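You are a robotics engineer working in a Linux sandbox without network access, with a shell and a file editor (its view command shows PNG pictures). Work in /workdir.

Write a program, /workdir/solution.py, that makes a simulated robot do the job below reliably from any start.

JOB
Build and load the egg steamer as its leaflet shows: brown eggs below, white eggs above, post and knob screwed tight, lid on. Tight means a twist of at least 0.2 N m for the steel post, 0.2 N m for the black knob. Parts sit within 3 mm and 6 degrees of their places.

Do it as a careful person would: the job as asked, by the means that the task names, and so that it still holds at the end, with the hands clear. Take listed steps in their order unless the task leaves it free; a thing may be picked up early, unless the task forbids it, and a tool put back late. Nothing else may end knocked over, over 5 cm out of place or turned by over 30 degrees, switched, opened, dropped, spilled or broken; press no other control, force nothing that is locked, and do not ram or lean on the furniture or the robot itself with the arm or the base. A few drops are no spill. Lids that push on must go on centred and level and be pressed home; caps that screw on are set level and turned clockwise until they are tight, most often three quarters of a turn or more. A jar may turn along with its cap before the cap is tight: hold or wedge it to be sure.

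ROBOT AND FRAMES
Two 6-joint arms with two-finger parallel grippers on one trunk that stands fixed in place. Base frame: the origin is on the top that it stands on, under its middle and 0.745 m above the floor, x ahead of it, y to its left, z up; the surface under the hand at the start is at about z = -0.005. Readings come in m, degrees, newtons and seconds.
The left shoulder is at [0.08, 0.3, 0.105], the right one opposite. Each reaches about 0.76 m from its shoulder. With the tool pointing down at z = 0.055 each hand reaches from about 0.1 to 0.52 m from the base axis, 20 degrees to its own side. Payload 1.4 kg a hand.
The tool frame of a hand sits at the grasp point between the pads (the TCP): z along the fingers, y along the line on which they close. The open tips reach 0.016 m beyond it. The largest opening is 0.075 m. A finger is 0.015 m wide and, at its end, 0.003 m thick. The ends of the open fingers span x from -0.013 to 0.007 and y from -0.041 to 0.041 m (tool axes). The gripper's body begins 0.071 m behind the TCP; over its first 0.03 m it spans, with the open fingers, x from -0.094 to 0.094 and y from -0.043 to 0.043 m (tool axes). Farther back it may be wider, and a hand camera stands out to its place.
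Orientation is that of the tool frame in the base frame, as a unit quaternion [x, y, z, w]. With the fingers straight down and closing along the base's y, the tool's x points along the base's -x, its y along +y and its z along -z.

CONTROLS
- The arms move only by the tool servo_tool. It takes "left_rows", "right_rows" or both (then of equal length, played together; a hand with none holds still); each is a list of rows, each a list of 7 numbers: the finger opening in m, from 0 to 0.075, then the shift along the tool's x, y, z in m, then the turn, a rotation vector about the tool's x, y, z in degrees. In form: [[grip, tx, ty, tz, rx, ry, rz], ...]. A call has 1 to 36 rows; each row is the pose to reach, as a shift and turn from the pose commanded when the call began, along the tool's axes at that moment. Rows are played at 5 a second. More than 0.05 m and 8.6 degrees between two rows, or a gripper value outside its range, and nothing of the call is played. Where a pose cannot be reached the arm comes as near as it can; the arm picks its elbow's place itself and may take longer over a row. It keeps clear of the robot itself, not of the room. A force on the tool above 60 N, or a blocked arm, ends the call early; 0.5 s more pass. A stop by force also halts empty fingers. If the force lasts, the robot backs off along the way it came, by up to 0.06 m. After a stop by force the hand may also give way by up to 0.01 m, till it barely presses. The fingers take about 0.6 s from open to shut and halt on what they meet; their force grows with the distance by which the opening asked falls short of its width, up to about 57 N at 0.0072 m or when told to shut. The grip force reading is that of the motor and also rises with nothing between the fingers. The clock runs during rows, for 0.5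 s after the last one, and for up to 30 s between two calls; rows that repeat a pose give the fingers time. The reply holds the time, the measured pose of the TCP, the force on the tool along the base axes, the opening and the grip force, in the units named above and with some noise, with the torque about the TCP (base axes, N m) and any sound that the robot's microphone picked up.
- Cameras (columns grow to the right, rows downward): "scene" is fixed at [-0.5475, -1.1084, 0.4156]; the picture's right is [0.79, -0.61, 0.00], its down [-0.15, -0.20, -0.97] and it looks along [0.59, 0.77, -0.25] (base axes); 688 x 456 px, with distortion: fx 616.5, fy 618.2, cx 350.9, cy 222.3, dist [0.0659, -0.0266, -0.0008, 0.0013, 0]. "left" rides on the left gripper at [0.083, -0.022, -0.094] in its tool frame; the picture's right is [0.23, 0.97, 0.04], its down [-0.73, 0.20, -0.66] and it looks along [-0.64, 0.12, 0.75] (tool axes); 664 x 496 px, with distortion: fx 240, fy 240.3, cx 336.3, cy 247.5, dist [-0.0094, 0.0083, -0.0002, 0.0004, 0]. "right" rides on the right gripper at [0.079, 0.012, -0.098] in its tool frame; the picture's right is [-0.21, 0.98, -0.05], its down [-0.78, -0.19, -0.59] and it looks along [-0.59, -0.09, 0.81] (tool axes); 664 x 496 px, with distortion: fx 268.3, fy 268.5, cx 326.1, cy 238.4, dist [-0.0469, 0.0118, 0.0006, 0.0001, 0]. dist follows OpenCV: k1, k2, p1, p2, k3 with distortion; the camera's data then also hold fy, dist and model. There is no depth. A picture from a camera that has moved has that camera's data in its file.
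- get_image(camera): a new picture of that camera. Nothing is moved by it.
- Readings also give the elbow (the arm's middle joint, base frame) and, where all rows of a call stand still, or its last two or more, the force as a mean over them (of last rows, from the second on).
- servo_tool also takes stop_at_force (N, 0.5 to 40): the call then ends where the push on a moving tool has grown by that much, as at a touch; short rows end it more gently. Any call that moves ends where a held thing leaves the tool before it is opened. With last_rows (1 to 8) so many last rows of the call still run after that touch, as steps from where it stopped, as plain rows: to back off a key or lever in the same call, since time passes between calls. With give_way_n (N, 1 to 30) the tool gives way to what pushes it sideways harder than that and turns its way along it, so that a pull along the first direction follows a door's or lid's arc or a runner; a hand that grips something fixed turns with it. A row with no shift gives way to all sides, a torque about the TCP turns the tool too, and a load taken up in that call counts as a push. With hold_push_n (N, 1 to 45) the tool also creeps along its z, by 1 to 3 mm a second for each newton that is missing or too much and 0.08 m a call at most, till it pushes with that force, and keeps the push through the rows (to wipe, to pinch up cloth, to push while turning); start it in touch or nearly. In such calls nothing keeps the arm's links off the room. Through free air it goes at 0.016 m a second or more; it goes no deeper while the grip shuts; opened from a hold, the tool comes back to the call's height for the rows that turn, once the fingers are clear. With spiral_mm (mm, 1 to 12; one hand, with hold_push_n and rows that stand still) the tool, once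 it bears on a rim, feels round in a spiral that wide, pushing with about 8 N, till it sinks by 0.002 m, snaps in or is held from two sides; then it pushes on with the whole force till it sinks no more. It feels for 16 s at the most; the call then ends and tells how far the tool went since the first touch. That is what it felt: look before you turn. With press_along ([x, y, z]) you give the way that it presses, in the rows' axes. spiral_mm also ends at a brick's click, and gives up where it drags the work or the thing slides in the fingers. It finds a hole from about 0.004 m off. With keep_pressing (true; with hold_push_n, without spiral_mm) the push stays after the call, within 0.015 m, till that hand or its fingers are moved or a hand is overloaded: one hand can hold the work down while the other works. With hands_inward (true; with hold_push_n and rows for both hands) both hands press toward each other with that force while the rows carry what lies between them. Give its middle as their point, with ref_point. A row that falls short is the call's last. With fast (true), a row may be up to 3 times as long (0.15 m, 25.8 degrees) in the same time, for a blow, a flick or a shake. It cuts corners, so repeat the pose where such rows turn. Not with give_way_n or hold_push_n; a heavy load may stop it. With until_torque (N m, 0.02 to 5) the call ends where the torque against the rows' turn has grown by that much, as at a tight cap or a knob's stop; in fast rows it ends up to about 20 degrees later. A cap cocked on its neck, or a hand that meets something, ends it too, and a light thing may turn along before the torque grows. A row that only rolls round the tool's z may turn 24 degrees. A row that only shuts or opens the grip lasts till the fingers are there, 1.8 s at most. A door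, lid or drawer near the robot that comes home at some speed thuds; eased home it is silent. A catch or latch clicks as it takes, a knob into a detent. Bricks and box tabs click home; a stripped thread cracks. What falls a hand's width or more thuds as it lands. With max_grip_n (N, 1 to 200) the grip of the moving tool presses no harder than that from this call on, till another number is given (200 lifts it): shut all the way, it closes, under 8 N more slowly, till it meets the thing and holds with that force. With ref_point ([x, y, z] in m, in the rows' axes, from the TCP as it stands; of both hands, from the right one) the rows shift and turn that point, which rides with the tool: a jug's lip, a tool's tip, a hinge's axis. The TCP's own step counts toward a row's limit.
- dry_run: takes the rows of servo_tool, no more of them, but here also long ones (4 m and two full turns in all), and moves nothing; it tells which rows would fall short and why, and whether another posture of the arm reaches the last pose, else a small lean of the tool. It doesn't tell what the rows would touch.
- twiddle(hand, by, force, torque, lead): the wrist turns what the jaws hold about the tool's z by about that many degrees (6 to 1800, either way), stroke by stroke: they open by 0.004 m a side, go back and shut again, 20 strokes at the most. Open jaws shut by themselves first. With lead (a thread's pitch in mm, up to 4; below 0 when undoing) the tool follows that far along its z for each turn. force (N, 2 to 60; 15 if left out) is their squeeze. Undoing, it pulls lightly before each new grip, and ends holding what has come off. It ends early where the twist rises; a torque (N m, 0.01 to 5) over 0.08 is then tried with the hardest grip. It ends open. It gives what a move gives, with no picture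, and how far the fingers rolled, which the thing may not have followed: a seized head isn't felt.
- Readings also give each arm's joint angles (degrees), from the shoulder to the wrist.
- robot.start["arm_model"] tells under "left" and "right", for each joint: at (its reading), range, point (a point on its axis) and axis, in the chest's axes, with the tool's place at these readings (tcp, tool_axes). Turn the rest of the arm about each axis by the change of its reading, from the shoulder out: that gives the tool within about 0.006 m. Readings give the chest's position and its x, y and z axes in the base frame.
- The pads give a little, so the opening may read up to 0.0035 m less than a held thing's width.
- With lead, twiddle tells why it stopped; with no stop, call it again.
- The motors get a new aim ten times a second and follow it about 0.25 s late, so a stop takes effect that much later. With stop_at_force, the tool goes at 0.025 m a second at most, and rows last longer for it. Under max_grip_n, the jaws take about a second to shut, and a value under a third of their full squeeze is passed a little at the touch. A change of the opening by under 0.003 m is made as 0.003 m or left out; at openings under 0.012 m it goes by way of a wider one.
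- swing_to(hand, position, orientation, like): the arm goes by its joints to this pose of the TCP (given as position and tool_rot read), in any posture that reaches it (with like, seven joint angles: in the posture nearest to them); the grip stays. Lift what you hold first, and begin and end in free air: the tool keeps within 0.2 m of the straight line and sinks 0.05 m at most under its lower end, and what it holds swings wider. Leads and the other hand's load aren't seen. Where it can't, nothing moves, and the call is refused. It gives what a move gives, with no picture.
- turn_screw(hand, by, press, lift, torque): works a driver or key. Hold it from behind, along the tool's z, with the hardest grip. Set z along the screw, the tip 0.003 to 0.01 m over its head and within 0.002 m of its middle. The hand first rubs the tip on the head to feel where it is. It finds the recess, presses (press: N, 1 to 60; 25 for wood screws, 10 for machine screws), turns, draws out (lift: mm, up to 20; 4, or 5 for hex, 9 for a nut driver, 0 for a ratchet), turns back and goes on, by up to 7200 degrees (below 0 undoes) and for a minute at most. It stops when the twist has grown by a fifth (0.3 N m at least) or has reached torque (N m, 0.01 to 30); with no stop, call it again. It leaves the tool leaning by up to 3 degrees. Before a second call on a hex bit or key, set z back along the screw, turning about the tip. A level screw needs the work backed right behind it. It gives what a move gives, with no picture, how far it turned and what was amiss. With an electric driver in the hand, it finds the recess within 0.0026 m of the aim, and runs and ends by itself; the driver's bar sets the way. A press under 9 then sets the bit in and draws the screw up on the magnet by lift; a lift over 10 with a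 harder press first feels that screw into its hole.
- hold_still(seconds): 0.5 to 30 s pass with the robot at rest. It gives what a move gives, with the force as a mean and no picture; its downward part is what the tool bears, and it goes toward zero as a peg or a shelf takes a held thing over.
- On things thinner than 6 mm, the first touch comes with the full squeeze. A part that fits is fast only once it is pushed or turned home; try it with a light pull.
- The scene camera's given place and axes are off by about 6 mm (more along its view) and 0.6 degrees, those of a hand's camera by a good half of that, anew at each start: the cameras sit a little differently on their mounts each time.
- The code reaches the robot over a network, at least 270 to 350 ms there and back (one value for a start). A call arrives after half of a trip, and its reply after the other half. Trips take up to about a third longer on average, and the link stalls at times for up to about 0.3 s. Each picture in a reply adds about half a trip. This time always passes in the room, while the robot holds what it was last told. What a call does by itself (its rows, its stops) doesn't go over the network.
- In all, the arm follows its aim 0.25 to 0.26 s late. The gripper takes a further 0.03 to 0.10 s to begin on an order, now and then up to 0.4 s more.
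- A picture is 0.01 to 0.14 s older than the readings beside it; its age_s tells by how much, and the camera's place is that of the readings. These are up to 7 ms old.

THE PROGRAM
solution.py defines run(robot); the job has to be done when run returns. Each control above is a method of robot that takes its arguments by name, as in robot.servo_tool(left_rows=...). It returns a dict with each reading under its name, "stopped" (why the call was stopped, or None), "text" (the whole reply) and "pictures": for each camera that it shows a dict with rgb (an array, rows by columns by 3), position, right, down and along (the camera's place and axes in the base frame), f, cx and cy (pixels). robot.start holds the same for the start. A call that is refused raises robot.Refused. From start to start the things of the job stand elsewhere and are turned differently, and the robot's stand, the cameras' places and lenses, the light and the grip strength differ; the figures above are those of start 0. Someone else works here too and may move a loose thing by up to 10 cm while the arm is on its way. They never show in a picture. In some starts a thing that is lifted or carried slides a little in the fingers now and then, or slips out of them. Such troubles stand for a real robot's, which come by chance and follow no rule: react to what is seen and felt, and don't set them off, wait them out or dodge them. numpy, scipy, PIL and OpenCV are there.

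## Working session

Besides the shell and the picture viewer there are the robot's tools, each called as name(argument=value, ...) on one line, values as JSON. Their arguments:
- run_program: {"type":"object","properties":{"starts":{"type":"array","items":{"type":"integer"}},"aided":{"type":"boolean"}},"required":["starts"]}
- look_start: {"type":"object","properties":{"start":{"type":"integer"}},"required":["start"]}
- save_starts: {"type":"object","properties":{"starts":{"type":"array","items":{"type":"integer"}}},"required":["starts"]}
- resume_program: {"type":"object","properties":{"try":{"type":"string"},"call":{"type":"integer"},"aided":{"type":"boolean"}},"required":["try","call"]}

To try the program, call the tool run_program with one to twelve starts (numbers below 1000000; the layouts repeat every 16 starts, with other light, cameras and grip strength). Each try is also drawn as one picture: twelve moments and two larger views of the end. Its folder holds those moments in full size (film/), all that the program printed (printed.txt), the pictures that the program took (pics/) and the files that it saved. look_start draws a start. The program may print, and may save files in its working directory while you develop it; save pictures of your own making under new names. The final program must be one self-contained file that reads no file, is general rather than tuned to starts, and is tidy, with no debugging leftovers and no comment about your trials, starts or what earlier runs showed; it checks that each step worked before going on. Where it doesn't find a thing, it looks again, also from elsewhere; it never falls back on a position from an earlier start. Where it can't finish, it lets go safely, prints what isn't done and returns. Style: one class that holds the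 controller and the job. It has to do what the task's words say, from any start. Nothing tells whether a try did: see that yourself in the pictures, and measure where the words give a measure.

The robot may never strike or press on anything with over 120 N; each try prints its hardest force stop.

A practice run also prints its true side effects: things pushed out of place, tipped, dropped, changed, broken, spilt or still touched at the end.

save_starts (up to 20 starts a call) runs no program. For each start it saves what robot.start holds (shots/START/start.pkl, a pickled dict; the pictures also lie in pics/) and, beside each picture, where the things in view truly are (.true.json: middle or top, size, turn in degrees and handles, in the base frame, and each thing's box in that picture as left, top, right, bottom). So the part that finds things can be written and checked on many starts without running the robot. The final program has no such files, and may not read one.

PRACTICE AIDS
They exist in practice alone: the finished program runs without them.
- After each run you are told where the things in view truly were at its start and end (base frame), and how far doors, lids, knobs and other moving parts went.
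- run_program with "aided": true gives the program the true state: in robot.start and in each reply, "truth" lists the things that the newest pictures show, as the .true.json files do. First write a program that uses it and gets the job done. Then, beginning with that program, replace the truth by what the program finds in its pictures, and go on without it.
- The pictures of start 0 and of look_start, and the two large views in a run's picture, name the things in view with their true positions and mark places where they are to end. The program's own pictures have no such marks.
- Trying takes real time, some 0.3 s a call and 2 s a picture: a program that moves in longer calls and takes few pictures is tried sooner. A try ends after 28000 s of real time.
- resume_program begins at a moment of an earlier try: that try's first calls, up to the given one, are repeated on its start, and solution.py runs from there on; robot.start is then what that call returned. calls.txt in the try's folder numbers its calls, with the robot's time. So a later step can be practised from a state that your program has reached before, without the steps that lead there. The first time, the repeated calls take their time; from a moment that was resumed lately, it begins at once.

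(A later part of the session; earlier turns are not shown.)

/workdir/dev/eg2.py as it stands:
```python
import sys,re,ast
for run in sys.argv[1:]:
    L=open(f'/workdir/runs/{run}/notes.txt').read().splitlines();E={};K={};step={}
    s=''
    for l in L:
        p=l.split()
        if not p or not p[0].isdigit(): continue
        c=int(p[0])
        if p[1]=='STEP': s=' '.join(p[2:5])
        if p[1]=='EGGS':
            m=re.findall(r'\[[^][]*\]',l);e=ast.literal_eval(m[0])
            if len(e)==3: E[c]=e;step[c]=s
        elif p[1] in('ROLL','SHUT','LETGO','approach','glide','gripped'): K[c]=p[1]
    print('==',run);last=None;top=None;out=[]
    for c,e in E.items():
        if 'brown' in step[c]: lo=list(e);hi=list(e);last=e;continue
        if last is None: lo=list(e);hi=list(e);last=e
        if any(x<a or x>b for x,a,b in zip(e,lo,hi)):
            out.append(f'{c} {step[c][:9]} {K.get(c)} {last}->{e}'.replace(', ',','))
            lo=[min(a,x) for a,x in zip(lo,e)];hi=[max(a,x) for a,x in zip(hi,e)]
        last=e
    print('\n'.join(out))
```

```bash
cd /workdir && python3 dev/eg2.py 037_start73; grep -E "touch|SHUT|LETGO|TIGHT" runs/037_start73/notes.txt | cut -d' ' -f2- | paste - - - | tr -s ' \t' ' ' | cut -c1-150; python3 - <<'E'
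import re,numpy as np
for r in ('032_start73','037_start73'):
    F=[eval(re.findall(r'\[[^]]*\]',l)[0]) for l in open(f'/workdir/runs/{r}/notes.txt') if ' ROLL' in l and int(l.split()[0])>427]
    F=np.array(F);h=np.hypot(F[:,0],F[:,1]);print(r,h.mean(),np.percentile(h,90),F[:,2].mean())
E
grep ROLL runs/037_start73/notes.txt | tail -8 | cut -c1-90
```

```text
== 037_start73
492 tightenin ROLL [2,2,0]->[2,3,0]
608 tightenin LETGO [2,3,0]->[2,3,1]
touch 24.30 6.50 SHUT 24.30 49.70 [ 0.27 -0.3 -2.95] LETGO [0.07 0.09 0. ] [210.35 38.53 137.82]
touch 25.10 6.40 SHUT 24.30 46.10 [ 0.94 -0.09 -3.9 ] LETGO [0.06 0.03 0. ] [210.41 38.56 137.82]
touch 25.10 7.50 SHUT 24.30 48.50 [ 1.08 -0.32 -2.28] LETGO [-0.27 0.12 0. ] [210.14 38.69 137.82]
touch 24.30 5.70 SHUT 24.30 48.90 [ 0.51 -0.44 -4.07] LETGO [ 0.17 -0.13 0. ] [210.3 38.55 137.82]
touch 25.10 5.90 SHUT 24.30 47.10 [ 0.15 -0.41 -3.37] LETGO [0.17 0.16 0. ] [210.47 38.71 137.82]
touch 25.10 6.50 SHUT 24.30 47.80 [ 0.24 -0.47 -1.79] LETGO [-0.06 -0.11 0. ] [210.41 38.6 137.82]
touch 25.10 6.50 SHUT 24.30 47.80 [ 0.38 -0.25 -1.22] LETGO [-0.04 0.14 0. ] [210.38 38.74 137.82]
touch 25.10 8.30 SHUT 24.30 46.70 [ 0.45 -0.49 -1.98] LETGO [0.23 0. 0. ] [210.61 38.74 137.82]
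touch 25.10 6.00 SHUT 24.30 46.70 [ 0.3 0.02 -1.8 ] LETGO [0.19 0.18 0. ] [210.8 38.92 137.82]
touch 25.10 7.80 SHUT 24.30 49.70 [ 0.07 -0.47 -1.15] LETGO [-0.01 -0.07 0. ] [210.79 38.85 137.82]
touch 25.10 5.50 SHUT 24.30 46.80 [ 0.07 -0.59 -1.27] LETGO [-0.12 -0.08 0. ] [210.67 38.77 137.82]
touch 25.10 6.10 SHUT 24.30 46.50 [-0.17 -0.32 -0.43] LETGO [-0.09 -0.03 0. ] [210.58 38.74 137.82]
touch 25.10 6.40 SHUT 24.30 47.70 [-0.15 -0.39 -2.28] LETGO [ 0.09 -0.04 0. ] [210.67 38.7 137.82]
touch 25.10 7.50 SHUT 24.30 47.70 [ 0.46 -0.56 -1.55] LETGO [0.23 0.02 0. ] [210.9 38.72 137.82]
touch 25.10 6.00 SHUT 24.30 46.80 [-0.25 -0.58 -3.45] LETGO [ 0.14 -0.18 0. ] [211.04 38.55 137.82]
touch 25.10 5.80 SHUT 24.30 47.80 [ 0.62 -0.2 -1.72] LETGO [0.08 0.09 0. ] [211.12 38.64 137.82]
touch 25.10 5.90 SHUT 24.30 46.70 [ 0.55 -0.4 -0.9 ] LETGO [-0. -0.08 0. ] [211.11 38.56 137.82]
touch 25.10 5.80 SHUT 24.30 46.50 [-0.44 -0.41 -0.47] TIGHT black knob 0.33
032_start73 2.834211513347949 4.840350024317007 5.369642857142858
037_start73 2.30448912087001 4.009338662244782 8.245370370370368
641 ROLL 105.00 0.03 [-1.5, 1.0, 8.5] ('rel', 349.0, 'z', 126.0, 'base', [211.0, 39.0], -1
642 ROLL 120.00 0.04 [-0.1, -3.3, 10.1] ('rel', 334.0, 'z', 126.0, 'base', [211.0, 39.0], 
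653 ROLL 21.00 -0.01 [-3.5, 2.8, 7.7] ('rel', 313.0, 'z', 126.0, 'base', [211.0, 39.0], -1
654 ROLL 42.00 -0.03 [-1.8, 2.5, 8.9] ('rel', 292.0, 'z', 126.0, 'base', [211.0, 39.0], -1
655 ROLL 63.00 -0.02 [-0.1, 1.3, 9.3] ('rel', 272.0, 'z', 126.0, 'base', [211.0, 39.0], -1
656 ROLL 84.00 0.08 [1.2, -3.1, 11.4] ('rel', 251.0, 'z', 126.0, 'base', [211.0, 39.0], -1
657 ROLL 105.00 0.33 [0.7, -2.0, 12.3] ('rel', 232.0, 'z', 126.0, 'base', [211.0, 39.0], -
658 ROLL 110.00 0.35 [0.6, -0.1, 13.6] ('rel', 227.0, 'z', 126.0, 'base', [211.0, 39.0], -
```

```bash
cd /workdir && grep -E "approach|SHUT" runs/037_start73/notes.txt | grep -B1 SHUT | grep -v '^--' | sed 's/dq \[[^]]*\]//;s/sag \[[^]]*\]//' | paste - - | tr -s ' \t' ' ' | cut -c1-150 | head -8; sed -n 10,16p runs/037_start73/calls.txt | cut -c1-50; sed -n 436,442p runs/037_start73/calls.txt | cut -c1-50; grep -n "def tool\b" -A8 src/d_state.py;  grep -n "def take_reading" -A14 src/d_state.py
```

```text
439 approach [-0.36 -0.18 -0.84] F [-0.3, 1.6, -0.1] 441 SHUT 24.30 49.70 [ 0.27 -0.3 -2.95]
452 approach [ 0.13 0.52 -1.23] F [1.0, 0.2, 2.6] 454 SHUT 24.30 46.10 [ 0.94 -0.09 -3.9 ]
464 approach [0.62 0.19 0.51] F [0.5, 0.2, 1.8] 466 SHUT 24.30 48.50 [ 1.08 -0.32 -2.28]
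476 approach [-0.04 0.07 -0.63] F [-1.2, 2.5, -0.8] 478 SHUT 24.30 48.90 [ 0.51 -0.44 -4.07]
488 approach [-0.03 0.41 0.13] F [0.6, 0.8, 0.3] 490 SHUT 24.30 47.10 [ 0.15 -0.41 -3.37]
500 approach [ 0.21 -0.56 0.15] F [1.8, -1.5, 1.8] 502 SHUT 24.30 47.80 [ 0.24 -0.47 -1.79]
512 approach [0.12 0.55 0.14] F [-0.2, 0.3, 0.8] 514 SHUT 24.30 47.80 [ 0.38 -0.25 -1.22]
524 approach [-0.38 0.02 -0.25] F [2.0, 0.1, 2.4] 526 SHUT 24.30 46.70 [ 0.45 -0.49 -1.98]
10 23.6 s servo_tool
11 24.0 s get_image
12 29.0 s servo_tool
13 29.3 s get_image
14 33.1 s servo_tool
15 33.4 s get_image
16 37.6 s servo_tool
436 977.5 s servo_tool
437 980.8 s servo_tool
438 982.7 s servo_tool
439 984.5 s servo_tool
440 987.6 s servo_tool
441 989.0 s servo_tool
442 990.7 s servo_tool
120:    def tool(self, hand, q=None, sway=None):
121-        """Where the tool truly is at these joint readings."""
122-        q = self.q[hand] if q is None else q
123-        if sway is None:
124-            sway = self.kept_sway(hand, q) * self.value[self.sways[hand][-1][0]]
125-        return self.stand(hand) @ tool_at(hand, q + self.value[hand, 'arm'][6:] + sway + flex(hand, q))
126-
127-    def stand(self, hand):
128-        return pose(SHOULDER[hand]) @ twist(self.value[hand, 'arm']) @ pose(-SHOULDER[hand])
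62:    def take_reading(self, reply):
63-        self.reading = reply
64-        for hand, side in SIDE.items():
65-            a = reply[hand + '_joint angles']
66-            axes = tool_at(hand, np.array([-side * a[0], a[1], a[3], a[4], side * (90 - a[5]), -side * a[6]]) * DEG)[:3, :3]
67-            self.q[hand] = joints_for(hand, pose(np.multiply(reply[hand + '_position'], 1000), axes))
68-            self.opening[hand] = 1000 * reply[hand + '_gripper_width']
69-
70-    # ------------------------------------------------------------ the estimate
71-
72-    @property
73-    def scale(self):
74-        return self.value['scale'][0]
75-
76-    @property
```

```bash
cd /workdir && grep -n "SUPPORT =" -A2 src/*.py; for r in runs/029* runs/032*; do echo "== $r: $(grep -E 'RELOC|RECHECK|TROUBLE|LOST' $r/notes.txt | cut -d' ' -f1-6 | sed 's/\[.*//' | head -12 | tr '\n' '|')"; done; grep -h "SEAT black" runs/029*/notes.txt runs/032*/notes.txt | cut -c1-80
```

```text
src/b_shapes.py:33:EGG_SUPPORT = np.array([24.1, -0.47, 3.1, 0.47, -0.22])
src/b_shapes.py-34-
src/b_shapes.py-35-
--
src/c_vision.py:236:SUPPORT = {'base': 0.6, 'rack': 0.55, 'post': 0.5, 'knob': 0.65, 'collar': 0.5, 'lid': 0.5, 'egg': 0.7}
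src/c_vision.py-237-MAY_LIE = ('post', 'knob', 'egg')
src/c_vision.py-238-
== runs/029_start63: 
== runs/029_start64: 477 RECHECK black knob 0.65 ov|766 RECHECK white egg 0.72 ov|
== runs/029_start65: 380 RELOCATE glass collar |
== runs/029_start66: 409 RELOCATE black knob |
== runs/029_start71: 490 RECHECK black knob 0.71 ov|
== runs/029_start76: 
== runs/032_start72: 274 RELOCATE brown egg |
== runs/032_start73: 
== runs/032_start75: 388 RELOCATE brown egg |537 RELOCATE brown egg |552 RECHECK brown egg 0.75 ov|1055 TROUBLE no white egg is|1103 TROUBLE the left hand did|1116 RELOCATE white egg |1125 TROUBLE neither hand can take|1128 RELOCATE white egg |1136 TROUBLE neither hand can take|1141 RELOCATE white egg |1224 TROUBLE no white egg is|
== runs/032_start84: 411 RELOCATE black knob |465 RECHECK black knob 0.55 ov|465 TROUBLE the black knob does|
== runs/032_start92: 
== runs/032_start94: 57 TROUBLE the left hand was|60 RELOCATE egg rack |498 RELOCATE black knob |782 TROUBLE the left hand was|785 RELOCATE white egg |852 RELOCATE white egg |860 TROUBLE neither hand can take|863 RELOCATE white egg |871 TROUBLE neither hand can take|874 RELOCATE white egg |885 TROUBLE neither hand can take|888 RELOCATE white egg |
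688 SEAT black knob True [-0.04  0.01  5.53] 1.36
477 SEAT black knob True [0.02 0.19 5.83] 1.51
484 SEAT black knob True [-0.12 -0.09  7.15] 0.93
458 SEAT black knob True [-0.04 -0.21  6.99] 0.19
490 SEAT black knob True [-0.03  0.23  4.8 ] 1.52
609 SEAT black knob True [-0.09  0.14  5.83] 0.47
595 SEAT black knob True [-0.18 -0.12  6.02] 0.57
426 SEAT black knob True [ 0.14 -0.39  6.07] 0.70
750 SEAT black knob True [-0.06  0.    6.12] 0.74
465 SEAT black knob False [ 0.   -0.    6.08] 0.21
497 SEAT black knob True [0.04 0.14 5.81] 1.36
598 SEAT black knob True [-0.11  0.12  5.59] 0.38
541 SEAT black knob True [0.14 0.09 5.93] 0.59
```

```bash
cd /workdir && cat src/d_state.py
```

```text
# ---------------------------------------------------------------- the controller and the job

def spread(shift, degrees):
    """Covariance of a pose from its standard deviations."""
    return np.diag(np.r_[np.ones(3) * shift, np.ones(3) * degrees * DEG] ** 2)


def flex(hand, q):
    """How far the joints give under the hand's weight without their motors noticing."""
    levers = carry(tool_at(hand, q), np.array([-30, 0, -90]))[..., None, :] - arm_points(hand, q)
    out, aside, _ = np.moveaxis(levers @ about(Z, q[..., 0])[..., :3, :3], (-1, -2), (0, 1))
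    return np.stack([0 * out[0], 1.05 * out[0], -0.3 * out[1], 2.45 * out[2],
                     -3 * aside[3] * np.cos(q[..., 1:4].sum(-1)), 0 * out[0]], -1) * DEG / 500


def jacobian(hand, q):
    """Shift and turn of the tool, in the base's axes, for each joint."""
    T = tool_at(hand, q)
    return np.kron(np.eye(2), T[:3, :3]) @ np.array([untwist(inverse(T) @ tool_at(hand, q + step)) * 1e6
                                                     for step in np.eye(6) * 1e-6]).T


def arm_doubt(hand):
    """Covariance of the stand's pose and the joints' zeros, which together leave the tool about right at home."""
    mix = np.eye(12)
    mix[:3, 6:] = -jacobian(hand, HOME)[:3]
    return mix @ np.diag(np.r_[2, 2, 2, np.array([0.4, 0.4, 0.2, 0.6, 0.3, 0.3, 2.8, 2.2, 2.6]) * DEG] ** 2) @ mix.T


HOME = np.array([0, 25, 75, 80, 0, 0]) * DEG
SWAY = np.array([0.14, 0.09, 0.07, 0.12, 0.1, 0.1]) * DEG
SLIDE_IN_HAND = spread((4, 0.8, 4), 4)
KEPT_VIEWS = 20
REACHES = (12, 8, 8, 5, 5, 3, 3, 2, 1.5, 1.5)


class EggSteamerJob:
    """Keeps one Kalman estimate of the arms' errors and the parts' poses, and works from it."""

    def __init__(self, robot):
        self.robot = robot
        self.reading, self.q, self.opening = {}, {}, {}
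        self.take_reading(robot.start)
        self.value, self.covariance = {}, np.zeros((0, 0))
        self.add_unknown('table', [-5.], [[5. ** 2]])
        self.add_unknown('scale', [1.04], [[0.06 ** 2]])
        self.add_unknown('scene', np.zeros(6), spread((6, 6, 12), 0.6))
        self.mount, self.sways, self.serial = {}, {}, itertools.count()
        self.casts = dict.fromkeys(SIDE, np.ones(3))
        self.first_views = {hand: make_view(hand, robot.start['pictures'][hand]) for hand in SIDE}
        for hand in SIDE:
            self.mount[hand] = inverse(tool_at(hand, self.q[hand])) @ self.first_views[hand].given
            self.add_unknown((hand, 'mount'), np.zeros(6), spread((2.2, 2.2, 5), 0.35))
            self.add_unknown((hand, 'arm'), np.r_[-1, 0, -2.8, 0, -0.9 * DEG, np.zeros(7)], arm_doubt(hand))
            self.sways[hand] = [(next(self.serial), self.q[hand])]
            self.add_unknown(self.sways[hand][0][0], np.zeros(6), np.diag(SWAY ** 2))
        self.things, self.base, self.errand, self.latest, self.search_spots = [], None, None, None, SEARCH_SPOTS
        self.start_motion()

    def take_reading(self, reply):
        self.reading = reply
        for hand, side in SIDE.items():
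            a = reply[hand + '_joint angles']
            axes = tool_at(hand, np.array([-side * a[0], a[1], a[3], a[4], side * (90 - a[5]), -side * a[6]]) * DEG)[:3, :3]
            self.q[hand] = joints_for(hand, pose(np.multiply(reply[hand + '_position'], 1000), axes))
            self.opening[hand] = 1000 * reply[hand + '_gripper_width']

    # ------------------------------------------------------------ the estimate

    @property
    def scale(self):
        return self.value['scale'][0]

    @property
    def table(self):
        return self.value['table'][0]

    def slots(self, *names):
        ends = dict(zip(self.value, np.cumsum([len(v) for v in self.value.values()])))
        return np.concatenate([np.arange(ends[name] - len(self.value[name]), ends[name]) for name in names])

    def drop_unknown(self, name):
        if name in self.value:
            gone = self.slots(name)
            self.covariance = np.delete(np.delete(self.covariance, gone, 0), gone, 1)
            del self.value[name]

    def add_unknown(self, name, value, covariance):
        self.drop_unknown(name)
        self.value[name] = np.array(value, float)
        self.covariance = np.pad(self.covariance, (0, len(value)))
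        self.loosen(name, covariance)

    def loosen(self, name, covariance):
        self.covariance[np.ix_(self.slots(name), self.slots(name))] += covariance

    def snapshot(self):
        return {name: value.copy() for name, value in self.value.items()}, self.covariance.copy()

    def kept_sway(self, hand, q):
        """The share of the joints' latest play and flex that still holds in another posture."""
        way = np.linalg.norm(q - self.sways[hand][-1][1], axis=-1, keepdims=True)
        return np.exp(-way / (25 * DEG))

    def renew_sway(self, hand):
        old, new, kept = self.sways[hand][-1][0], next(self.serial), self.kept_sway(hand, self.q[hand])
        if kept > 0.99:
            return
        self.add_unknown(new, kept * self.value[old], np.zeros((6, 6)))
        self.covariance[self.slots(new)] = kept * self.covariance[self.slots(old)]
        self.covariance[:, self.slots(new)] = kept * self.covariance[:, self.slots(old)]
        self.loosen(new, (1 - kept ** 2) * np.diag(SWAY ** 2))
        self.loosen((hand, 'arm'), (1 - kept) * np.diag(np.r_[[0.1] * 3, [0.015 * DEG] * 9] ** 2))
        self.sways[hand].append((new, self.q[hand]))
        if len(self.sways[hand]) > KEPT_VIEWS:
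            self.drop_unknown(self.sways[hand].pop(0)[0])

    def tool(self, hand, q=None, sway=None):
        """Where the tool truly is at these joint readings."""
        q = self.q[hand] if q is None else q
        if sway is None:
            sway = self.kept_sway(hand, q) * self.value[self.sways[hand][-1][0]]
        return self.stand(hand) @ tool_at(hand, q + self.value[hand, 'arm'][6:] + sway + flex(hand, q))

    def stand(self, hand):
        return pose(SHOULDER[hand]) @ twist(self.value[hand, 'arm']) @ pose(-SHOULDER[hand])

    def joints(self, hand, T):
        """The joint readings at which the tool truly is at this pose."""
        q = joints_for(hand, inverse(self.stand(hand)) @ T) - self.value[hand, 'arm'][6:]
        q -= flex(hand, q)
        return q - self.kept_sway(hand, q) * self.value[self.sways[hand][-1][0]]

    def camera(self, view):
        if view.camera == 'scene':
            return view.given @ twist(self.value['scene'])
        return self.tool(view.camera, view.q, self.value[view.sway]) @ self.lens_mount(view.camera)

    def lens_mount(self, hand):
        return self.mount[hand] @ twist(self.value[hand, 'mount'])

    def frame(self, bearer):
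        if bearer == 'table':
            return pose(Z * self.table)
        return self.tool(bearer) if isinstance(bearer, str) else self.where(bearer)

    def where(self, thing):
        change = self.value[thing.key]
        return self.frame(thing.bearer) @ pose(thing.pose[:3, 3] + change[:3], turn(change[3:]) @ thing.pose[:3, :3])

    def put(self, thing, bearer, T, covariance, pivot=None):
        """Notes that a thing is at pose T and goes with the table, a hand or another thing."""
        thing.bearer, thing.pose = bearer, inverse(self.frame(bearer)) @ T
        lever = np.eye(6)
        if pivot is not None:
            lever[:3, 3:] = np.cross(np.eye(3), thing.pose[:3, 3] - pivot).T
        self.add_unknown(thing.key, np.zeros(6), lever @ covariance @ lever.T)

    def unknowns_of(self, bearer):
        if bearer == 'table':
            return ['table']
        if isinstance(bearer, str):
            return [(bearer, 'arm'), self.sways[bearer][-1][0]]
        return [bearer.key] + self.unknowns_of(bearer.bearer)

    def linearise(self, model, names):
        """A model's pose and scale, and their slopes by the whole estimate."""
        M, scale = model()
        back, slopes = inverse(M), np.zeros((7, len(self.covariance)))
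        for name in set(names):
            for i, slot in enumerate(self.slots(name)):
                self.value[name][i] += 1e-5
                moved, grown = model()
                self.value[name][i] -= 1e-5
                D = back @ moved
                slopes[:, slot] = np.array([*D[:3, 3], D[2, 1], D[0, 2], D[1, 0], grown - scale]) * 1e5
        return M, scale, slopes

    def learn(self, model, names, fit, floor):
        """Iterated Kalman step with an outline fit; the floor is what the fit itself may be off by."""
        values, vectors = np.linalg.eigh(fit.information)
        root = (vectors * np.sqrt(np.maximum(values, 1e-9))).T
        wanted, noise = np.linalg.solve(root.T, fit.pull), np.eye(7) + root @ floor @ root.T
        start = np.concatenate(list(self.value.values()))
        change, cuts = np.zeros(len(start)), np.cumsum([len(v) for v in self.value.values()])[:-1]
        for _ in range(3):
            M, scale, slopes = self.linearise(model, names)
            H = root @ slopes
            miss = wanted - root @ np.r_[untwist(inverse(fit.pose) @ M), scale - fit.scale] + H @ change
            gain = np.linalg.solve(H @ self.covariance @ H.T + noise, H @ self.covariance).T
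            step, change = gain @ miss - change, gain @ miss
            self.value = dict(zip(self.value, np.split(start + change, cuts)))
            if np.abs(slopes @ step)[3:6].max() < 0.5 * DEG:
                break
        self.covariance -= gain @ (H @ self.covariance)
        self.covariance = (self.covariance + self.covariance.T) / 2

    # ------------------------------------------------------------ seeing

    def view(self, camera):
        view = make_view(camera, self.robot.get_image(camera=camera)['pictures'][camera])
        for hand in SIDE:
            self.renew_sway(hand)
        if camera in SIDE:
            view.q, view.sway, view.opening = self.q[camera], self.sways[camera][-1][0], self.opening[camera]
            view.free, view.cast = gripper_mask(view, self.lens_mount(camera), view.opening), self.casts[camera]
        return view

    def sight_fingers(self, views):
        """Finds how a camera sits on its hand from the fingers in pictures that share one opening."""
        hand, lines = views[0].camera, finger_outline(views[0].camera, views[0].opening)
        view = make_view(hand, dict(views[0].picture, rgb=np.mean([v.picture['rgb'] for v in views], 0)))

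        def model():
            return inverse(self.lens_mount(hand)), 1.0

        floor = np.diag(np.r_[[0.15] * 3, [0.1 * DEG] * 3, 1e-4] ** 2)
        M, scale, slopes = self.linearise(model, [(hand, 'mount')])
        fit = fit_outline(view, M, scale, lambda N, _: lines[in_picture(view, project(view, carry(N, lines[:, :3])))],
                          slopes @ self.covariance @ slopes.T + floor, (24, 16, 12, 8, 5, 3, 2, 1.5))
        if fit and fit.support > 0.5:
            self.learn(model, [(hand, 'mount')], fit, floor)

    def visible_lines(self, view, thing):
        """A function that gives the thing's unhidden outline for a pose in the camera's frame."""
        camera, here = self.camera(view), self.where(thing)
        sight = unit(here[:3, 3] - camera[:3, 3])
        screens = [(pose(-shoulder) @ camera, [(0, 40, -105, 45)]) for shoulder in SHOULDER.values()
                   if rod_gap(shoulder, camera[:3, 3], here[:3, 3], 190) < 0]
        for other in self.things:
            there = self.where(other)
            if other is not thing and np.linalg.norm(np.cross(there[:3, 3] - camera[:3, 3], sight)) < 190:
                screens.append((inverse(there) @ camera, SHAPES[other.kind]['solids']))

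        def visible(M, scale):
            lines = outline(thing.kind, inverse(M)[:3, 3] / scale)
            points = carry(M, lines[:, :3] * scale)
            shown = in_picture(view, project(view, points)) & (points[:, 2] > 20)
            for into, solids in screens:
                shown &= ~hidden(carry(into, points) / scale, into[:3, 3] / scale, solids, -1)
            visible.share = shown.mean()
            return lines[shown]

        return visible

    def measure(self, view, thing, start=None, widely=False):
        """Fits a thing's outline in a picture, near where it is thought to be."""
        def model():
            return inverse(self.camera(view)) @ self.where(thing), self.scale

        hand = view.camera
        names = ['scale'] + self.unknowns_of(thing)
        names += [(hand, 'arm'), (hand, 'mount'), view.sway] if hand in SIDE else ['scene']
        visible = self.visible_lines(view, thing)
        lines = visible(*model())
        if len(lines) < 12:
            return None
        M, scale, slopes = self.linearise(model, names)
        blur = np.linalg.norm(M[:3, 3]) / view.focus[0]
        size = np.linalg.norm(np.ptp(lines[:, :3], axis=0)) / 2
        floor = np.diag(np.r_[[0.3 * blur] * 3, [0.4 * blur / size] * 3, 0.4 * blur / size] ** 2)
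        prior = slopes @ self.covariance @ slopes.T + floor
        rows = edge_gaps(view, M, scale, lines, 1)[2]
        doubt = 2.5 * np.sqrt(((rows @ prior) * rows).sum(1).max())
        starts = [(start, doubt + 3 if start is None else 6)]
        if thing.kind == 'post' and doubt * blur > 2:
            across = unit(np.cross(inverse(M)[:3, 3], Z))
            starts += [(M @ pose(across * shift), 4) for shift in (-6, -3, 0, 3, 6)]
        if widely:
            variances, ways = np.linalg.eigh(prior[:3, :3])
            starts += [(M @ pose(ways[:, 1:] @ (np.sqrt(variances[1:]) * spot)), 10)
                       for radius in (0.8, 1.8) for spot in ring(radius, 0, 8)[:, :2]]
        fits = [fit_outline(view, M, scale, visible, prior, [r for r in REACHES if r < widest], start)
                for start, widest in starts]
        fit = max(filter(None, fits), key=lambda fit: fit.support - 0.01 * fit.strain, default=None)
        if fit:
            fit.share, fit.blur = visible.share, blur
            fit.accept = lambda: self.learn(model, names, fit, floor)
        return fit
```

```bash
cd /workdir && grep -n "def shut" src/f_move.py && grep -n "pivot_shift" src/*.py | cut -c1-80; cat dev/g6.py; awk '$1>=448 && $1<=465' runs/032_start84/notes.txt | grep -E "knob|look" | cut -c1-170; awk '$1>=405 && $1<=412' runs/032_start84/notes.txt | grep -E "knob|look" | cut -c1-170; grep -n "'knob'" src/b_shapes.py src/c_vision.py | cut -c1-260
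```

```text
119:    def shut(self, hand, force=200):
src/a_geo.py:51:def pivot_shift(course, place):
src/i_job.py:85:            shift = np.clip(pivot_shift(np.array(course), axis),
from off import *
run,a,b=sys.argv[1],int(sys.argv[2]),int(sys.argv[3])
C=[c for c in calls(run) if a<=c<=b];print(C);ims=[]
for c in C:
    j,v=at(run,c);ims.append(overlay(j,v))
show(ims,2)
449  sight black knob 0.30 0.63 1.00 0.87
449  sight black knob 2.50 0.63 1.00 0.35
449 look right [None, True, None, True, None]
449   est black knob [317.96 -85.1  142.52] z0 129.6 tilt 0.2 true ([317.0, -86.0, 143.0], 0, -2.0, [130.0, 157.0])
465 rethink black knob [0.48]
465 RECHECK black knob 0.55 ov 451 ov 465
465 SEAT black knob False [ 0.   -0.    6.08] 0.21
465 TROUBLE the black knob does not sit in its place 
405 STEP setting the knob on the post 898.40 03:05:33 MB 322 cpu 101.96
405 PICK black knob right 0.22 lean 24.00 
409  sight black knob 0.30 0.89 1.00 0.60
409 look right [True]
409   est black knob [ 196.45 -375.4    12.81] z0 -0.1 tilt 0.0 true ([197.0, -376.0, 13.0], 0, 35.0, [0.0, 27.0])
410 MOVED black knob [0.197, -0.376, 0.013] [ 7. 97.  0.] 0
411  sight black knob 0.30 0.18 1.00 1.35
411  sight black knob 2.50 0.16 1.00 0.24
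411  sight black knob 8 0.12 1.00 0.17
411  sight black knob 9 0.27 1.00 4.09
411 look right [False]
411   est black knob [ 196.45 -375.4    12.81] z0 -0.1 tilt 0.0 true ([204.0, -279.0, 13.0], 0, 35.0, [0.0, 27.0])
411 RELOCATE black knob [ 196.45 -375.4    12.81] 0
src/b_shapes.py:18:    'knob': dict(rings=[(11.2, 0.3, 20), (11.25, 21.2, 20), (8.6, 24.3, 12)],
src/b_shapes.py:31:MIDDLE = {'base': 20, 'rack': 5, 'post': 35, 'knob': 12, 'collar': 38, 'lid': 38, 'egg': 0}
src/b_shapes.py:32:EXTENT = {'base': 90, 'rack': 60, 'post': 42, 'knob': 17, 'collar': 71, 'lid': 71, 'egg': 27}
src/c_vision.py:218:    height, radius = {'egg': (0, 24), 'knob': (12, 13), 'post': (30, 9), 'lid': (71, 9)}.get(name.split()[-1], (0, 0))
src/c_vision.py:236:SUPPORT = {'base': 0.6, 'rack': 0.55, 'post': 0.5, 'knob': 0.65, 'collar': 0.5, 'lid': 0.5, 'egg': 0.7}
src/c_vision.py:237:MAY_LIE = ('post', 'knob', 'egg')
```

```bash
cd /workdir && export OMP_NUM_THREADS=1 && sed -n 16,20p src/b_shapes.py && python3 - <<'E'
import cv2,numpy as np
ims=[cv2.imread(f'/workdir/runs/032_start84/ov/{c}.jpg') for c in (449,465)]
cv2.imwrite('/workdir/dev/m.png',np.hstack([cv2.resize(i,None,fx=.62,fy=.62,interpolation=cv2.INTER_AREA) for i in ims]))
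E
grep -n "def fit_outline" -A48 src/c_vision.py | cut -c1-150
```

```text
                 flanks=[(8.55, 10, 8.45, 51, 9), (11.45, 3, 8.45, 9, 2), (2.75, 54, 2.75, 75, 5)],
                 solids=[(0, 11.4, 0, 4), (0, 8.5, 0, 52), (0, 3, 0, 76)]),
    'knob': dict(rings=[(11.2, 0.3, 20), (11.25, 21.2, 20), (8.6, 24.3, 12)],
                 flanks=[(11.15, 1, 11.25, 21, 5)],
                 solids=[(0, 11.3, 0, 21.4), (0, 9.1, 0, 24.5)]),
89:def fit_outline(view, M, scale, visible, prior, reaches, start=None):
90-    """Pulls an outline onto the picture's edges, within a prior covariance of shift, turn and scale."""
91-    stiffness = np.linalg.inv(prior)
92-    change = np.zeros(7) if start is None else np.r_[untwist(inverse(M) @ start), 0]
93-    for reach in reaches:
94-        N, size = M @ twist(change), scale + change[6]
95-        lines = visible(N, size)
96-        if len(lines) < 8:
97-            return None
98-        gaps, found, slopes = edge_gaps(view, N, size, lines, reach)
99-        step = np.zeros(7)
100-        for _ in range(4):
101-            weights = found / (1 + ((gaps - slopes @ step) / (0.4 * reach)) ** 2) ** 2 / (0.4 * reach) ** 2
102-            information = slopes.T * weights @ slopes
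103-            step = np.linalg.solve(information + stiffness, slopes.T * weights @ gaps - stiffness @ change)
104-        change = np.r_[untwist(twist(change) @ twist(step)), change[6] + step[6]]
105-    misses = gaps - slopes @ step
106-    return SimpleNamespace(pose=M @ twist(change), scale=scale + change[6], information=information,
107-                           pull=slopes.T * weights @ misses, strain=float(change @ stiffness @ change),
108-                           support=np.mean(found & (np.abs(misses) < 0.9)), closeness=np.mean(found * np.exp(-(misses / 0.5) ** 2)))
109-
110-
111-SKY_STEP, SKY_ROWS, SKY_COLUMNS, EDGE_WAYS = 0.3 * DEG, 320, 1200, 12
112-
113-
114-def on_sky(rays, tangents):
115-    """Row (from straight down), column (bearing) and edge direction of world rays."""
116-    east = unit(np.stack([-rays[..., 1], rays[..., 0], 0 * rays[..., 0]], -1))
117-    way = np.arctan2((tangents * np.cross(unit(rays), east)).sum(-1), (tangents * east).sum(-1))
118-    row = np.arctan2(np.hypot(rays[..., 0], rays[..., 1]), -rays[..., 2]) / SKY_STEP
119-    column = np.arctan2(rays[..., 1], rays[..., 0]) / SKY_STEP
120-    return np.minimum(row.round().astype(int), SKY_ROWS - 1), column.round().astype(int), way / np.pi * EDGE_WAYS
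121-
122-
123-def world_rays(view, camera, pixels):
124-    matrix = np.array([[view.focus[0], 0, view.centre[0]], [0, view.focus[1], view.centre[1]], [0, 0, 1]])
125-    flat = cv2.undistortPoints(np.asarray(pixels, float).reshape(-1, 1, 2), matrix, view.lens)[:, 0]
126-    return unit(np.c_[flat, np.ones(len(flat))]) @ camera[:3, :3].T
127-
128-
129-def sky_maps(view, camera):
130-    """Packed maps of the nearness to an edge, by edge direction, over the rays about the camera's plumb line.
131-
132-    In these maps a thing that circles the camera's foot only shifts along the columns."""
133-    gx, gy = gradients(view)
134-    xx, yy, xy = (cv2.GaussianBlur((a * b).sum(2), (0, 0), 0.6) for a, b in ((gx, gx), (gy, gy), (gx, gy)))
135-    angle, strength = 0.5 * np.arctan2(2 * xy, xx - yy), np.sqrt(np.hypot(xx - yy, 2 * xy)) / view.grain
136-    edges = cv2.Canny((50 * strength * np.cos(angle)).astype(np.int16), (50 * strength * np.sin(angle)).astype(np.int16),
137-                      75, 140, L2gradient=True)
```

View /workdir/dev/m.png

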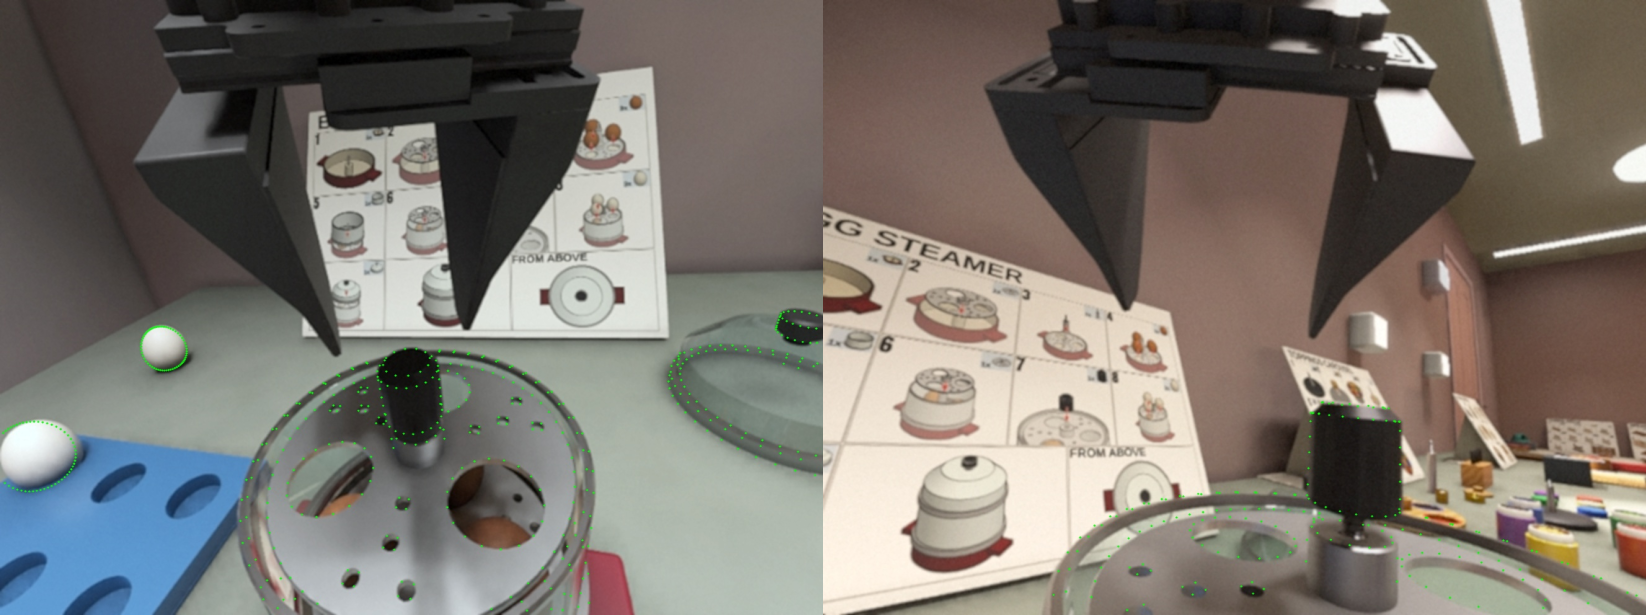

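```bash
cd /workdir && cat src/e_find.py && sed -n 205,245p src/c_vision.py
```

```text
    # ------------------------------------------------------------ finding the parts

    def new_thing(self, name, T, covariance):
        kind = name.split()[-1]
        thing = SimpleNamespace(name=name, kind=kind, hold=HOLDS.get(kind), key=next(self.serial), seat=None, doubts=0, studied=False)
        self.put(thing, 'table', T, covariance)
        return thing

    def find_base(self, views):
        """Finds the red base with the arms' errors still unknown, and learns most of them from it."""
        guesses = []
        for view in views:
            camera = self.camera(view)
            maps, sizes = sky_maps(view, camera), np.arange(0.86, 1.25, 0.035)
            scores = np.array([table_scores(maps, camera[:3, 3] - Z * self.table, 'base', [pose()], size, TABLE_GRID)[0]
                               for size in sizes])
            for cell in peaks(scores.max(0), 2):
                M = inverse(camera) @ pose((*TABLE_GRID[cell], self.table))
                M[:3, 3] /= sizes[scores[:, cell[0], cell[1]].argmax()]
                wall = redness(colours_at(view, carry(M, ring(66, 28, 36)[:, :3])))
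                if (wall > 0.2).sum() > 5:
                    guesses.append((scores.max(0)[cell], view, M))
        base = None
        for score, view, M in sorted(guesses, key=lambda guess: -guess[0]):
            M[:3, 3] *= self.scale
            T = self.camera(view) @ M
            thing = base or self.new_thing('steamer base', pose((*T[:2, 3], self.table)), spread((30, 30, 0.05), 0.02))
            fit = self.measure(view, thing, pose(M[:3, 3], (inverse(self.camera(view)) @ self.where(thing))[:3, :3]))
            if fit and fit.support > 0.6 and fit.share > 0.5 and fit.strain < 30:
                fit.accept()
                base = thing
            elif base is None:
                self.drop_unknown(thing.key)
        if base:
            base.pose = base.pose @ about(Z, self.handle_turn(views, base))
            self.things.append(base)
        return base

    def handle_turn(self, views, base):
        """How far the base's red handles are turned from where they were thought to be."""
        band, red = carry(self.where(base), ring(81, 26, 360)[:, :3] * self.scale), np.zeros(360)
        for view in views:
            camera = self.camera(view)
            pixels = project(view, carry(inverse(camera), band))
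            eye = (inverse(self.where(base)) @ camera)[:3, 3] / self.scale
            far = 3 * ring(81, 26, 360)[:, :3] - 2 * eye
            shown = in_picture(view, pixels) & ~hidden(far, eye, [(0, 69, 0, 39)])
            red += shown * (np.clip(redness(sample(view.colour, pixels[None])[0] / view.cast), 0.05, 0.25) - 0.12) / (eye @ eye)
        match = ndimage.gaussian_filter1d(ndimage.uniform_filter1d(red[:180] + red[180:], 25, mode='wrap'), 3, mode='wrap')
        return wrap((match.argmax() + 0.5) * DEG, np.pi) if match.max() > 0 else 0.0

    def score_table(self, views, kind, lying, spots):
        """Sums over the pictures how well a part fits at each spot; also gives its likeliest pose at a cell."""
        rests, total, layers = rest_poses(kind, lying), np.zeros(spots.shape[:2], np.float32), []
        for view in views:
            eye = view.mapped_from[:3, 3] - Z * self.table
            scores, choice = table_scores(view.maps, eye, kind, rests, self.scale, spots)
            scores *= np.minimum(1, 350 ** 2 / (((spots - eye[:2]) ** 2).sum(-1) + eye[2] ** 2))
            total += scores
            layers.append((scores.astype(np.float16), choice, eye))

        def pose_at(cell):
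            _, choice, eye = max(layers, key=lambda layer: layer[0][cell])
            rest = about(Z, bearing(spots[cell] - eye[:2])) @ rests[choice[cell]]
            return pose(np.r_[spots[cell], self.table] + rest[:3, 3] * self.scale, rest[:3, :3])

        return cv2.GaussianBlur(total, (0, 0), 0.8), pose_at

    def map_edges(self, views):
        for view in views:
            view.mapped_from = self.camera(view)
            view.maps = sky_maps(view, view.mapped_from)

    def follow(self, views, thing, most=6, finely=False):
        """Measures a thing in the nearest pictures that show it. Gives how sure they are of it, from 0 to 1."""
        place, weights, supports = self.where(thing)[:3, 3], [], []
        ranges = [np.linalg.norm(self.camera(view)[:3, 3] - place) for view in views]
        for i in np.argsort(ranges):
            fit = self.measure(views[i], thing) if ranges[i] < 700 and len(weights) < most else None
            if fit and fit.share > 0.35:
                if fit.support > SUPPORT[thing.kind] and fit.strain < 25:
                    fit.accept()
                weights.append(fit.share ** 2 / fit.blur)
                unlike = looks_like(views[i], fit.pose, fit.scale, thing.name) is False
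                supports.append((fit.closeness if finely else fit.support) - 0.25 * unlike)
        best = np.argsort(-np.multiply(weights, np.power(supports, 3)))[:3]
        weights, supports = np.array(weights)[best], np.array(supports)[best]
        return (weights @ supports + 0.2 * (SUPPORT[thing.kind] - 0.25)) / (weights.sum() + 0.2)

    def middle(self, thing):
        return carry(self.where(thing), Z * MIDDLE[thing.kind] * self.scale)

    def taken(self, spot):
        return any(np.linalg.norm(self.middle(other)[:2] - spot) < min(EXTENT[other.kind], 65) * self.scale + 6
                   for other in self.things if other.bearer == 'table')

    def try_out(self, views, name, T, lying):
        """How well the pictures bear out a part at this pose."""
        before = self.snapshot()
        merit = self.follow(views, self.new_thing(name, T, resting_spread(name.split()[-1], lying)), 4)
        self.value, self.covariance = before
        return merit

    def seek(self, views, name, count=1, spots=TABLE_GRID, leniency=0):
        """Adds the best matches of a named part in these pictures to the known things, and gives them."""
        kind, trials, found = name.split()[-1], [], []
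        for lying in (False, True)[:1 + (kind in MAY_LIE)]:
            scores, pose_at = self.score_table(views, kind, lying, spots)
            tried, toppled = 0, lying and kind == 'egg'
            for cell in peaks(scores, 50):
                if tried > count + 2 or self.taken(spots[cell]):
                    continue
                T = pose_at(cell)
                votes = [looks_like(view, inverse(view.mapped_from) @ T, self.scale, name) for view in views
                         if apart(view.mapped_from, T) < 600]
                if votes.count(True) > 0.4 * votes.count(False):
                    tried += 1
                    for guess in T @ about(X, [0, np.pi][:1 + toppled]):
                        merit = self.try_out(views, name, guess, lying) + 0.05 * scores[cell]
                        note(name, '%.2f%s' % (merit, spots[cell].astype(int)) + 'L' * lying) if merit > 0.4 else 0
                        if merit > SUPPORT[kind] - leniency:
                            trials.append((merit - 0.1 * toppled, spots[cell], guess, lying))
        for merit, spot, T, lying in sorted(trials, key=lambda trial: -trial[0]):
            if len(found) < count and not self.taken(spot):
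                found.append(self.new_thing(name, T, resting_spread(kind, lying)))
                self.follow(views, found[-1])
                self.things.append(found[-1])
        return found

    def named(self, name):
        return [thing for thing in self.things if thing.name == name]

    def seek_missing(self, views):
        for names in (('egg rack', 'glass collar', 'brown egg'), KIT):
            self.map_edges(views)
            for name in names:
                if len(self.named(name)) < KIT[name]:
                    self.seek(views, name, KIT[name] - len(self.named(name)))

    def map_clutter(self, views):
        """Gives every spot that shows neither bare table nor a part the height that something there may have."""
        floor = np.c_[TABLE_GRID.reshape(-1, 2), np.full(TABLE_GRID.size // 2, self.table)]
        bare, blue, seen = np.zeros((3, len(floor)))
        for view in views:
            camera = self.camera(view)
            points = carry(inverse(camera), floor)
            pixels = project(view, points)
            ranges = np.linalg.norm(points, axis=1)
            free = view.free.astype(np.uint8)
            for thing in self.things:
                hull = carry(inverse(camera) @ self.where(thing), HULLS[thing.kind] * self.scale * 1.04)
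                if hull[:, 2].min() > 10:
                    cv2.fillConvexPoly(free, cv2.convexHull(project(view, hull).astype(np.int32)), 0)
            shown = np.flatnonzero(in_picture(SimpleNamespace(free=cv2.erode(free, np.ones((9, 9))) > 0), pixels)
                                   & (ranges < 750) & (points[:, 2] > 20))
            u, v = pixels[shown].round().astype(int).T
            colours = np.log(view.colour[v, u] / view.cast + 8)
            tints = colours - colours.mean(1, keepdims=True)
            plain = cv2.blur(roughness(view), (5, 5))[v, u] < 1.6 * view.grain + 0.5
            near = plain & (floor[shown, 0] > 0) & (floor[shown, 0] < 500) & (np.abs(floor[shown, 1]) < 600)
            near &= tints[:, 2] - tints[:, 0] < 0.3
            if near.sum() > 1500:
                tints -= np.median(tints[near], 0)
                light = colours.mean(1) - np.median(colours[near].mean(1))
                weight = (300 / ranges[shown]) ** 4
                seen[shown] += weight
                bare[shown] += weight * (plain & (np.linalg.norm(tints, axis=1) < 0.09) & (np.abs(light) < 0.8))
                blue[shown] += weight * (tints[:, 2] - tints[:, 0] > 0.3)
        bare, blue, seen = ((votes > 0.35 * seen).reshape(TABLE_GRID.shape[:2]) for votes in (bare, blue, seen))
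        ahead = TABLE_GRID[..., 0] > 480
        for thing in self.things:
            offsets, extent = TABLE_GRID - self.middle(thing)[:2], EXTENT[thing.kind] * self.scale + 12
            bare |= level(offsets) < extent
            ahead &= np.hypot(np.maximum(offsets[..., 0], 0), offsets[..., 1]) > extent
        disc = cv2.getStructuringElement(cv2.MORPH_ELLIPSE, (9, 9))
        tray = cv2.dilate(cv2.morphologyEx(blue.astype(np.uint8), cv2.MORPH_CLOSE, disc, iterations=2), disc)
        tray = cv2.morphologyEx(tray, cv2.MORPH_OPEN, disc, iterations=4) > 0
        unknown = cv2.morphologyEx((~bare & ~tray).astype(np.uint8), cv2.MORPH_OPEN, disc)
        pots = np.minimum(7.5 * cv2.distanceTransform(unknown, cv2.DIST_L2, 3), 55)
        behind = np.maximum.accumulate(ahead & seen & ~bare & ~tray, 0)
        behind = ndimage.binary_opening(ndimage.binary_closing(behind, np.ones((1, 15))), np.ones((1, 50)))
        boards = 7 * np.cumsum(ndimage.binary_dilation(behind, np.ones((9, 9))) & ahead, 0)
        return np.max([pots, 19 * tray, np.minimum(boards, 280)], 0)
        points = carry(inverse(view.given), np.c_[spots, np.zeros(len(spots))])
        colours.append(colours_at(view, points[points[:, 2] > 40]) + 3)
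    colours = np.vstack(colours)
    return np.median(colours / colours.mean(1, keepdims=True), 0)


def redness(colours):
    red, green, _ = colours.T.astype(float)
    return (red - green) / (red + green + 15)


def looks_like(view, M, scale, name):
    """Whether the colours at pose M suit the named part; None where the picture doesn't tell."""
    height, radius = {'egg': (0, 24), 'knob': (12, 13), 'post': (30, 9), 'lid': (71, 9)}.get(name.split()[-1], (0, 0))
    if not radius:
        return True
    middle = carry(M, Z * height * scale)
    right = unit(np.cross(middle, Y))
    disc = ring(radius * scale, 0, 16)[:, :2] @ [right, np.cross(unit(middle), right)]
    inner = middle + np.vstack([0.2 * disc, 0.4 * disc, 0.55 * disc])
    inside, outside = colours_at(view, inner), colours_at(view, middle + np.vstack([1.7 * disc, 2.4 * disc]))
    if len(inside) < 30 or len(outside) < 12 or middle[2] < 20:
        return None
    light, red = (np.median(inside.mean(1)) + 3) / (np.median(outside.mean(1)) + 3), np.median(redness(inside))
    pixels = project(view, inner)
    rough = np.percentile(roughness(view, pixels[None])[0][in_picture(view, pixels)], 70) - view.grain
    smooth = rough * view.focus[0] / middle[2] < 6
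    return bool({'brown egg': red > 0.12, 'white egg': abs(red) < 0.12 and light > 0.75 and smooth,
                 'steel post': abs(red) < 0.16}.get(name, abs(red) < 0.14 and light < 0.85))


SUPPORT = {'base': 0.6, 'rack': 0.55, 'post': 0.5, 'knob': 0.65, 'collar': 0.5, 'lid': 0.5, 'egg': 0.7}
MAY_LIE = ('post', 'knob', 'egg')


def resting_spread(kind, lying, shift=4):
    if kind == 'egg':
        return spread((shift, shift, 4), (15, 15, 15) if lying else (0.5, 0.5, 0.1))
    if lying:
        return spread((shift, shift, 0.3), (0.5, 0.5, 6))
    return spread((shift, shift, 0.05), (0.03, 0.03, 6 * (kind in ('rack', 'base'))))
```

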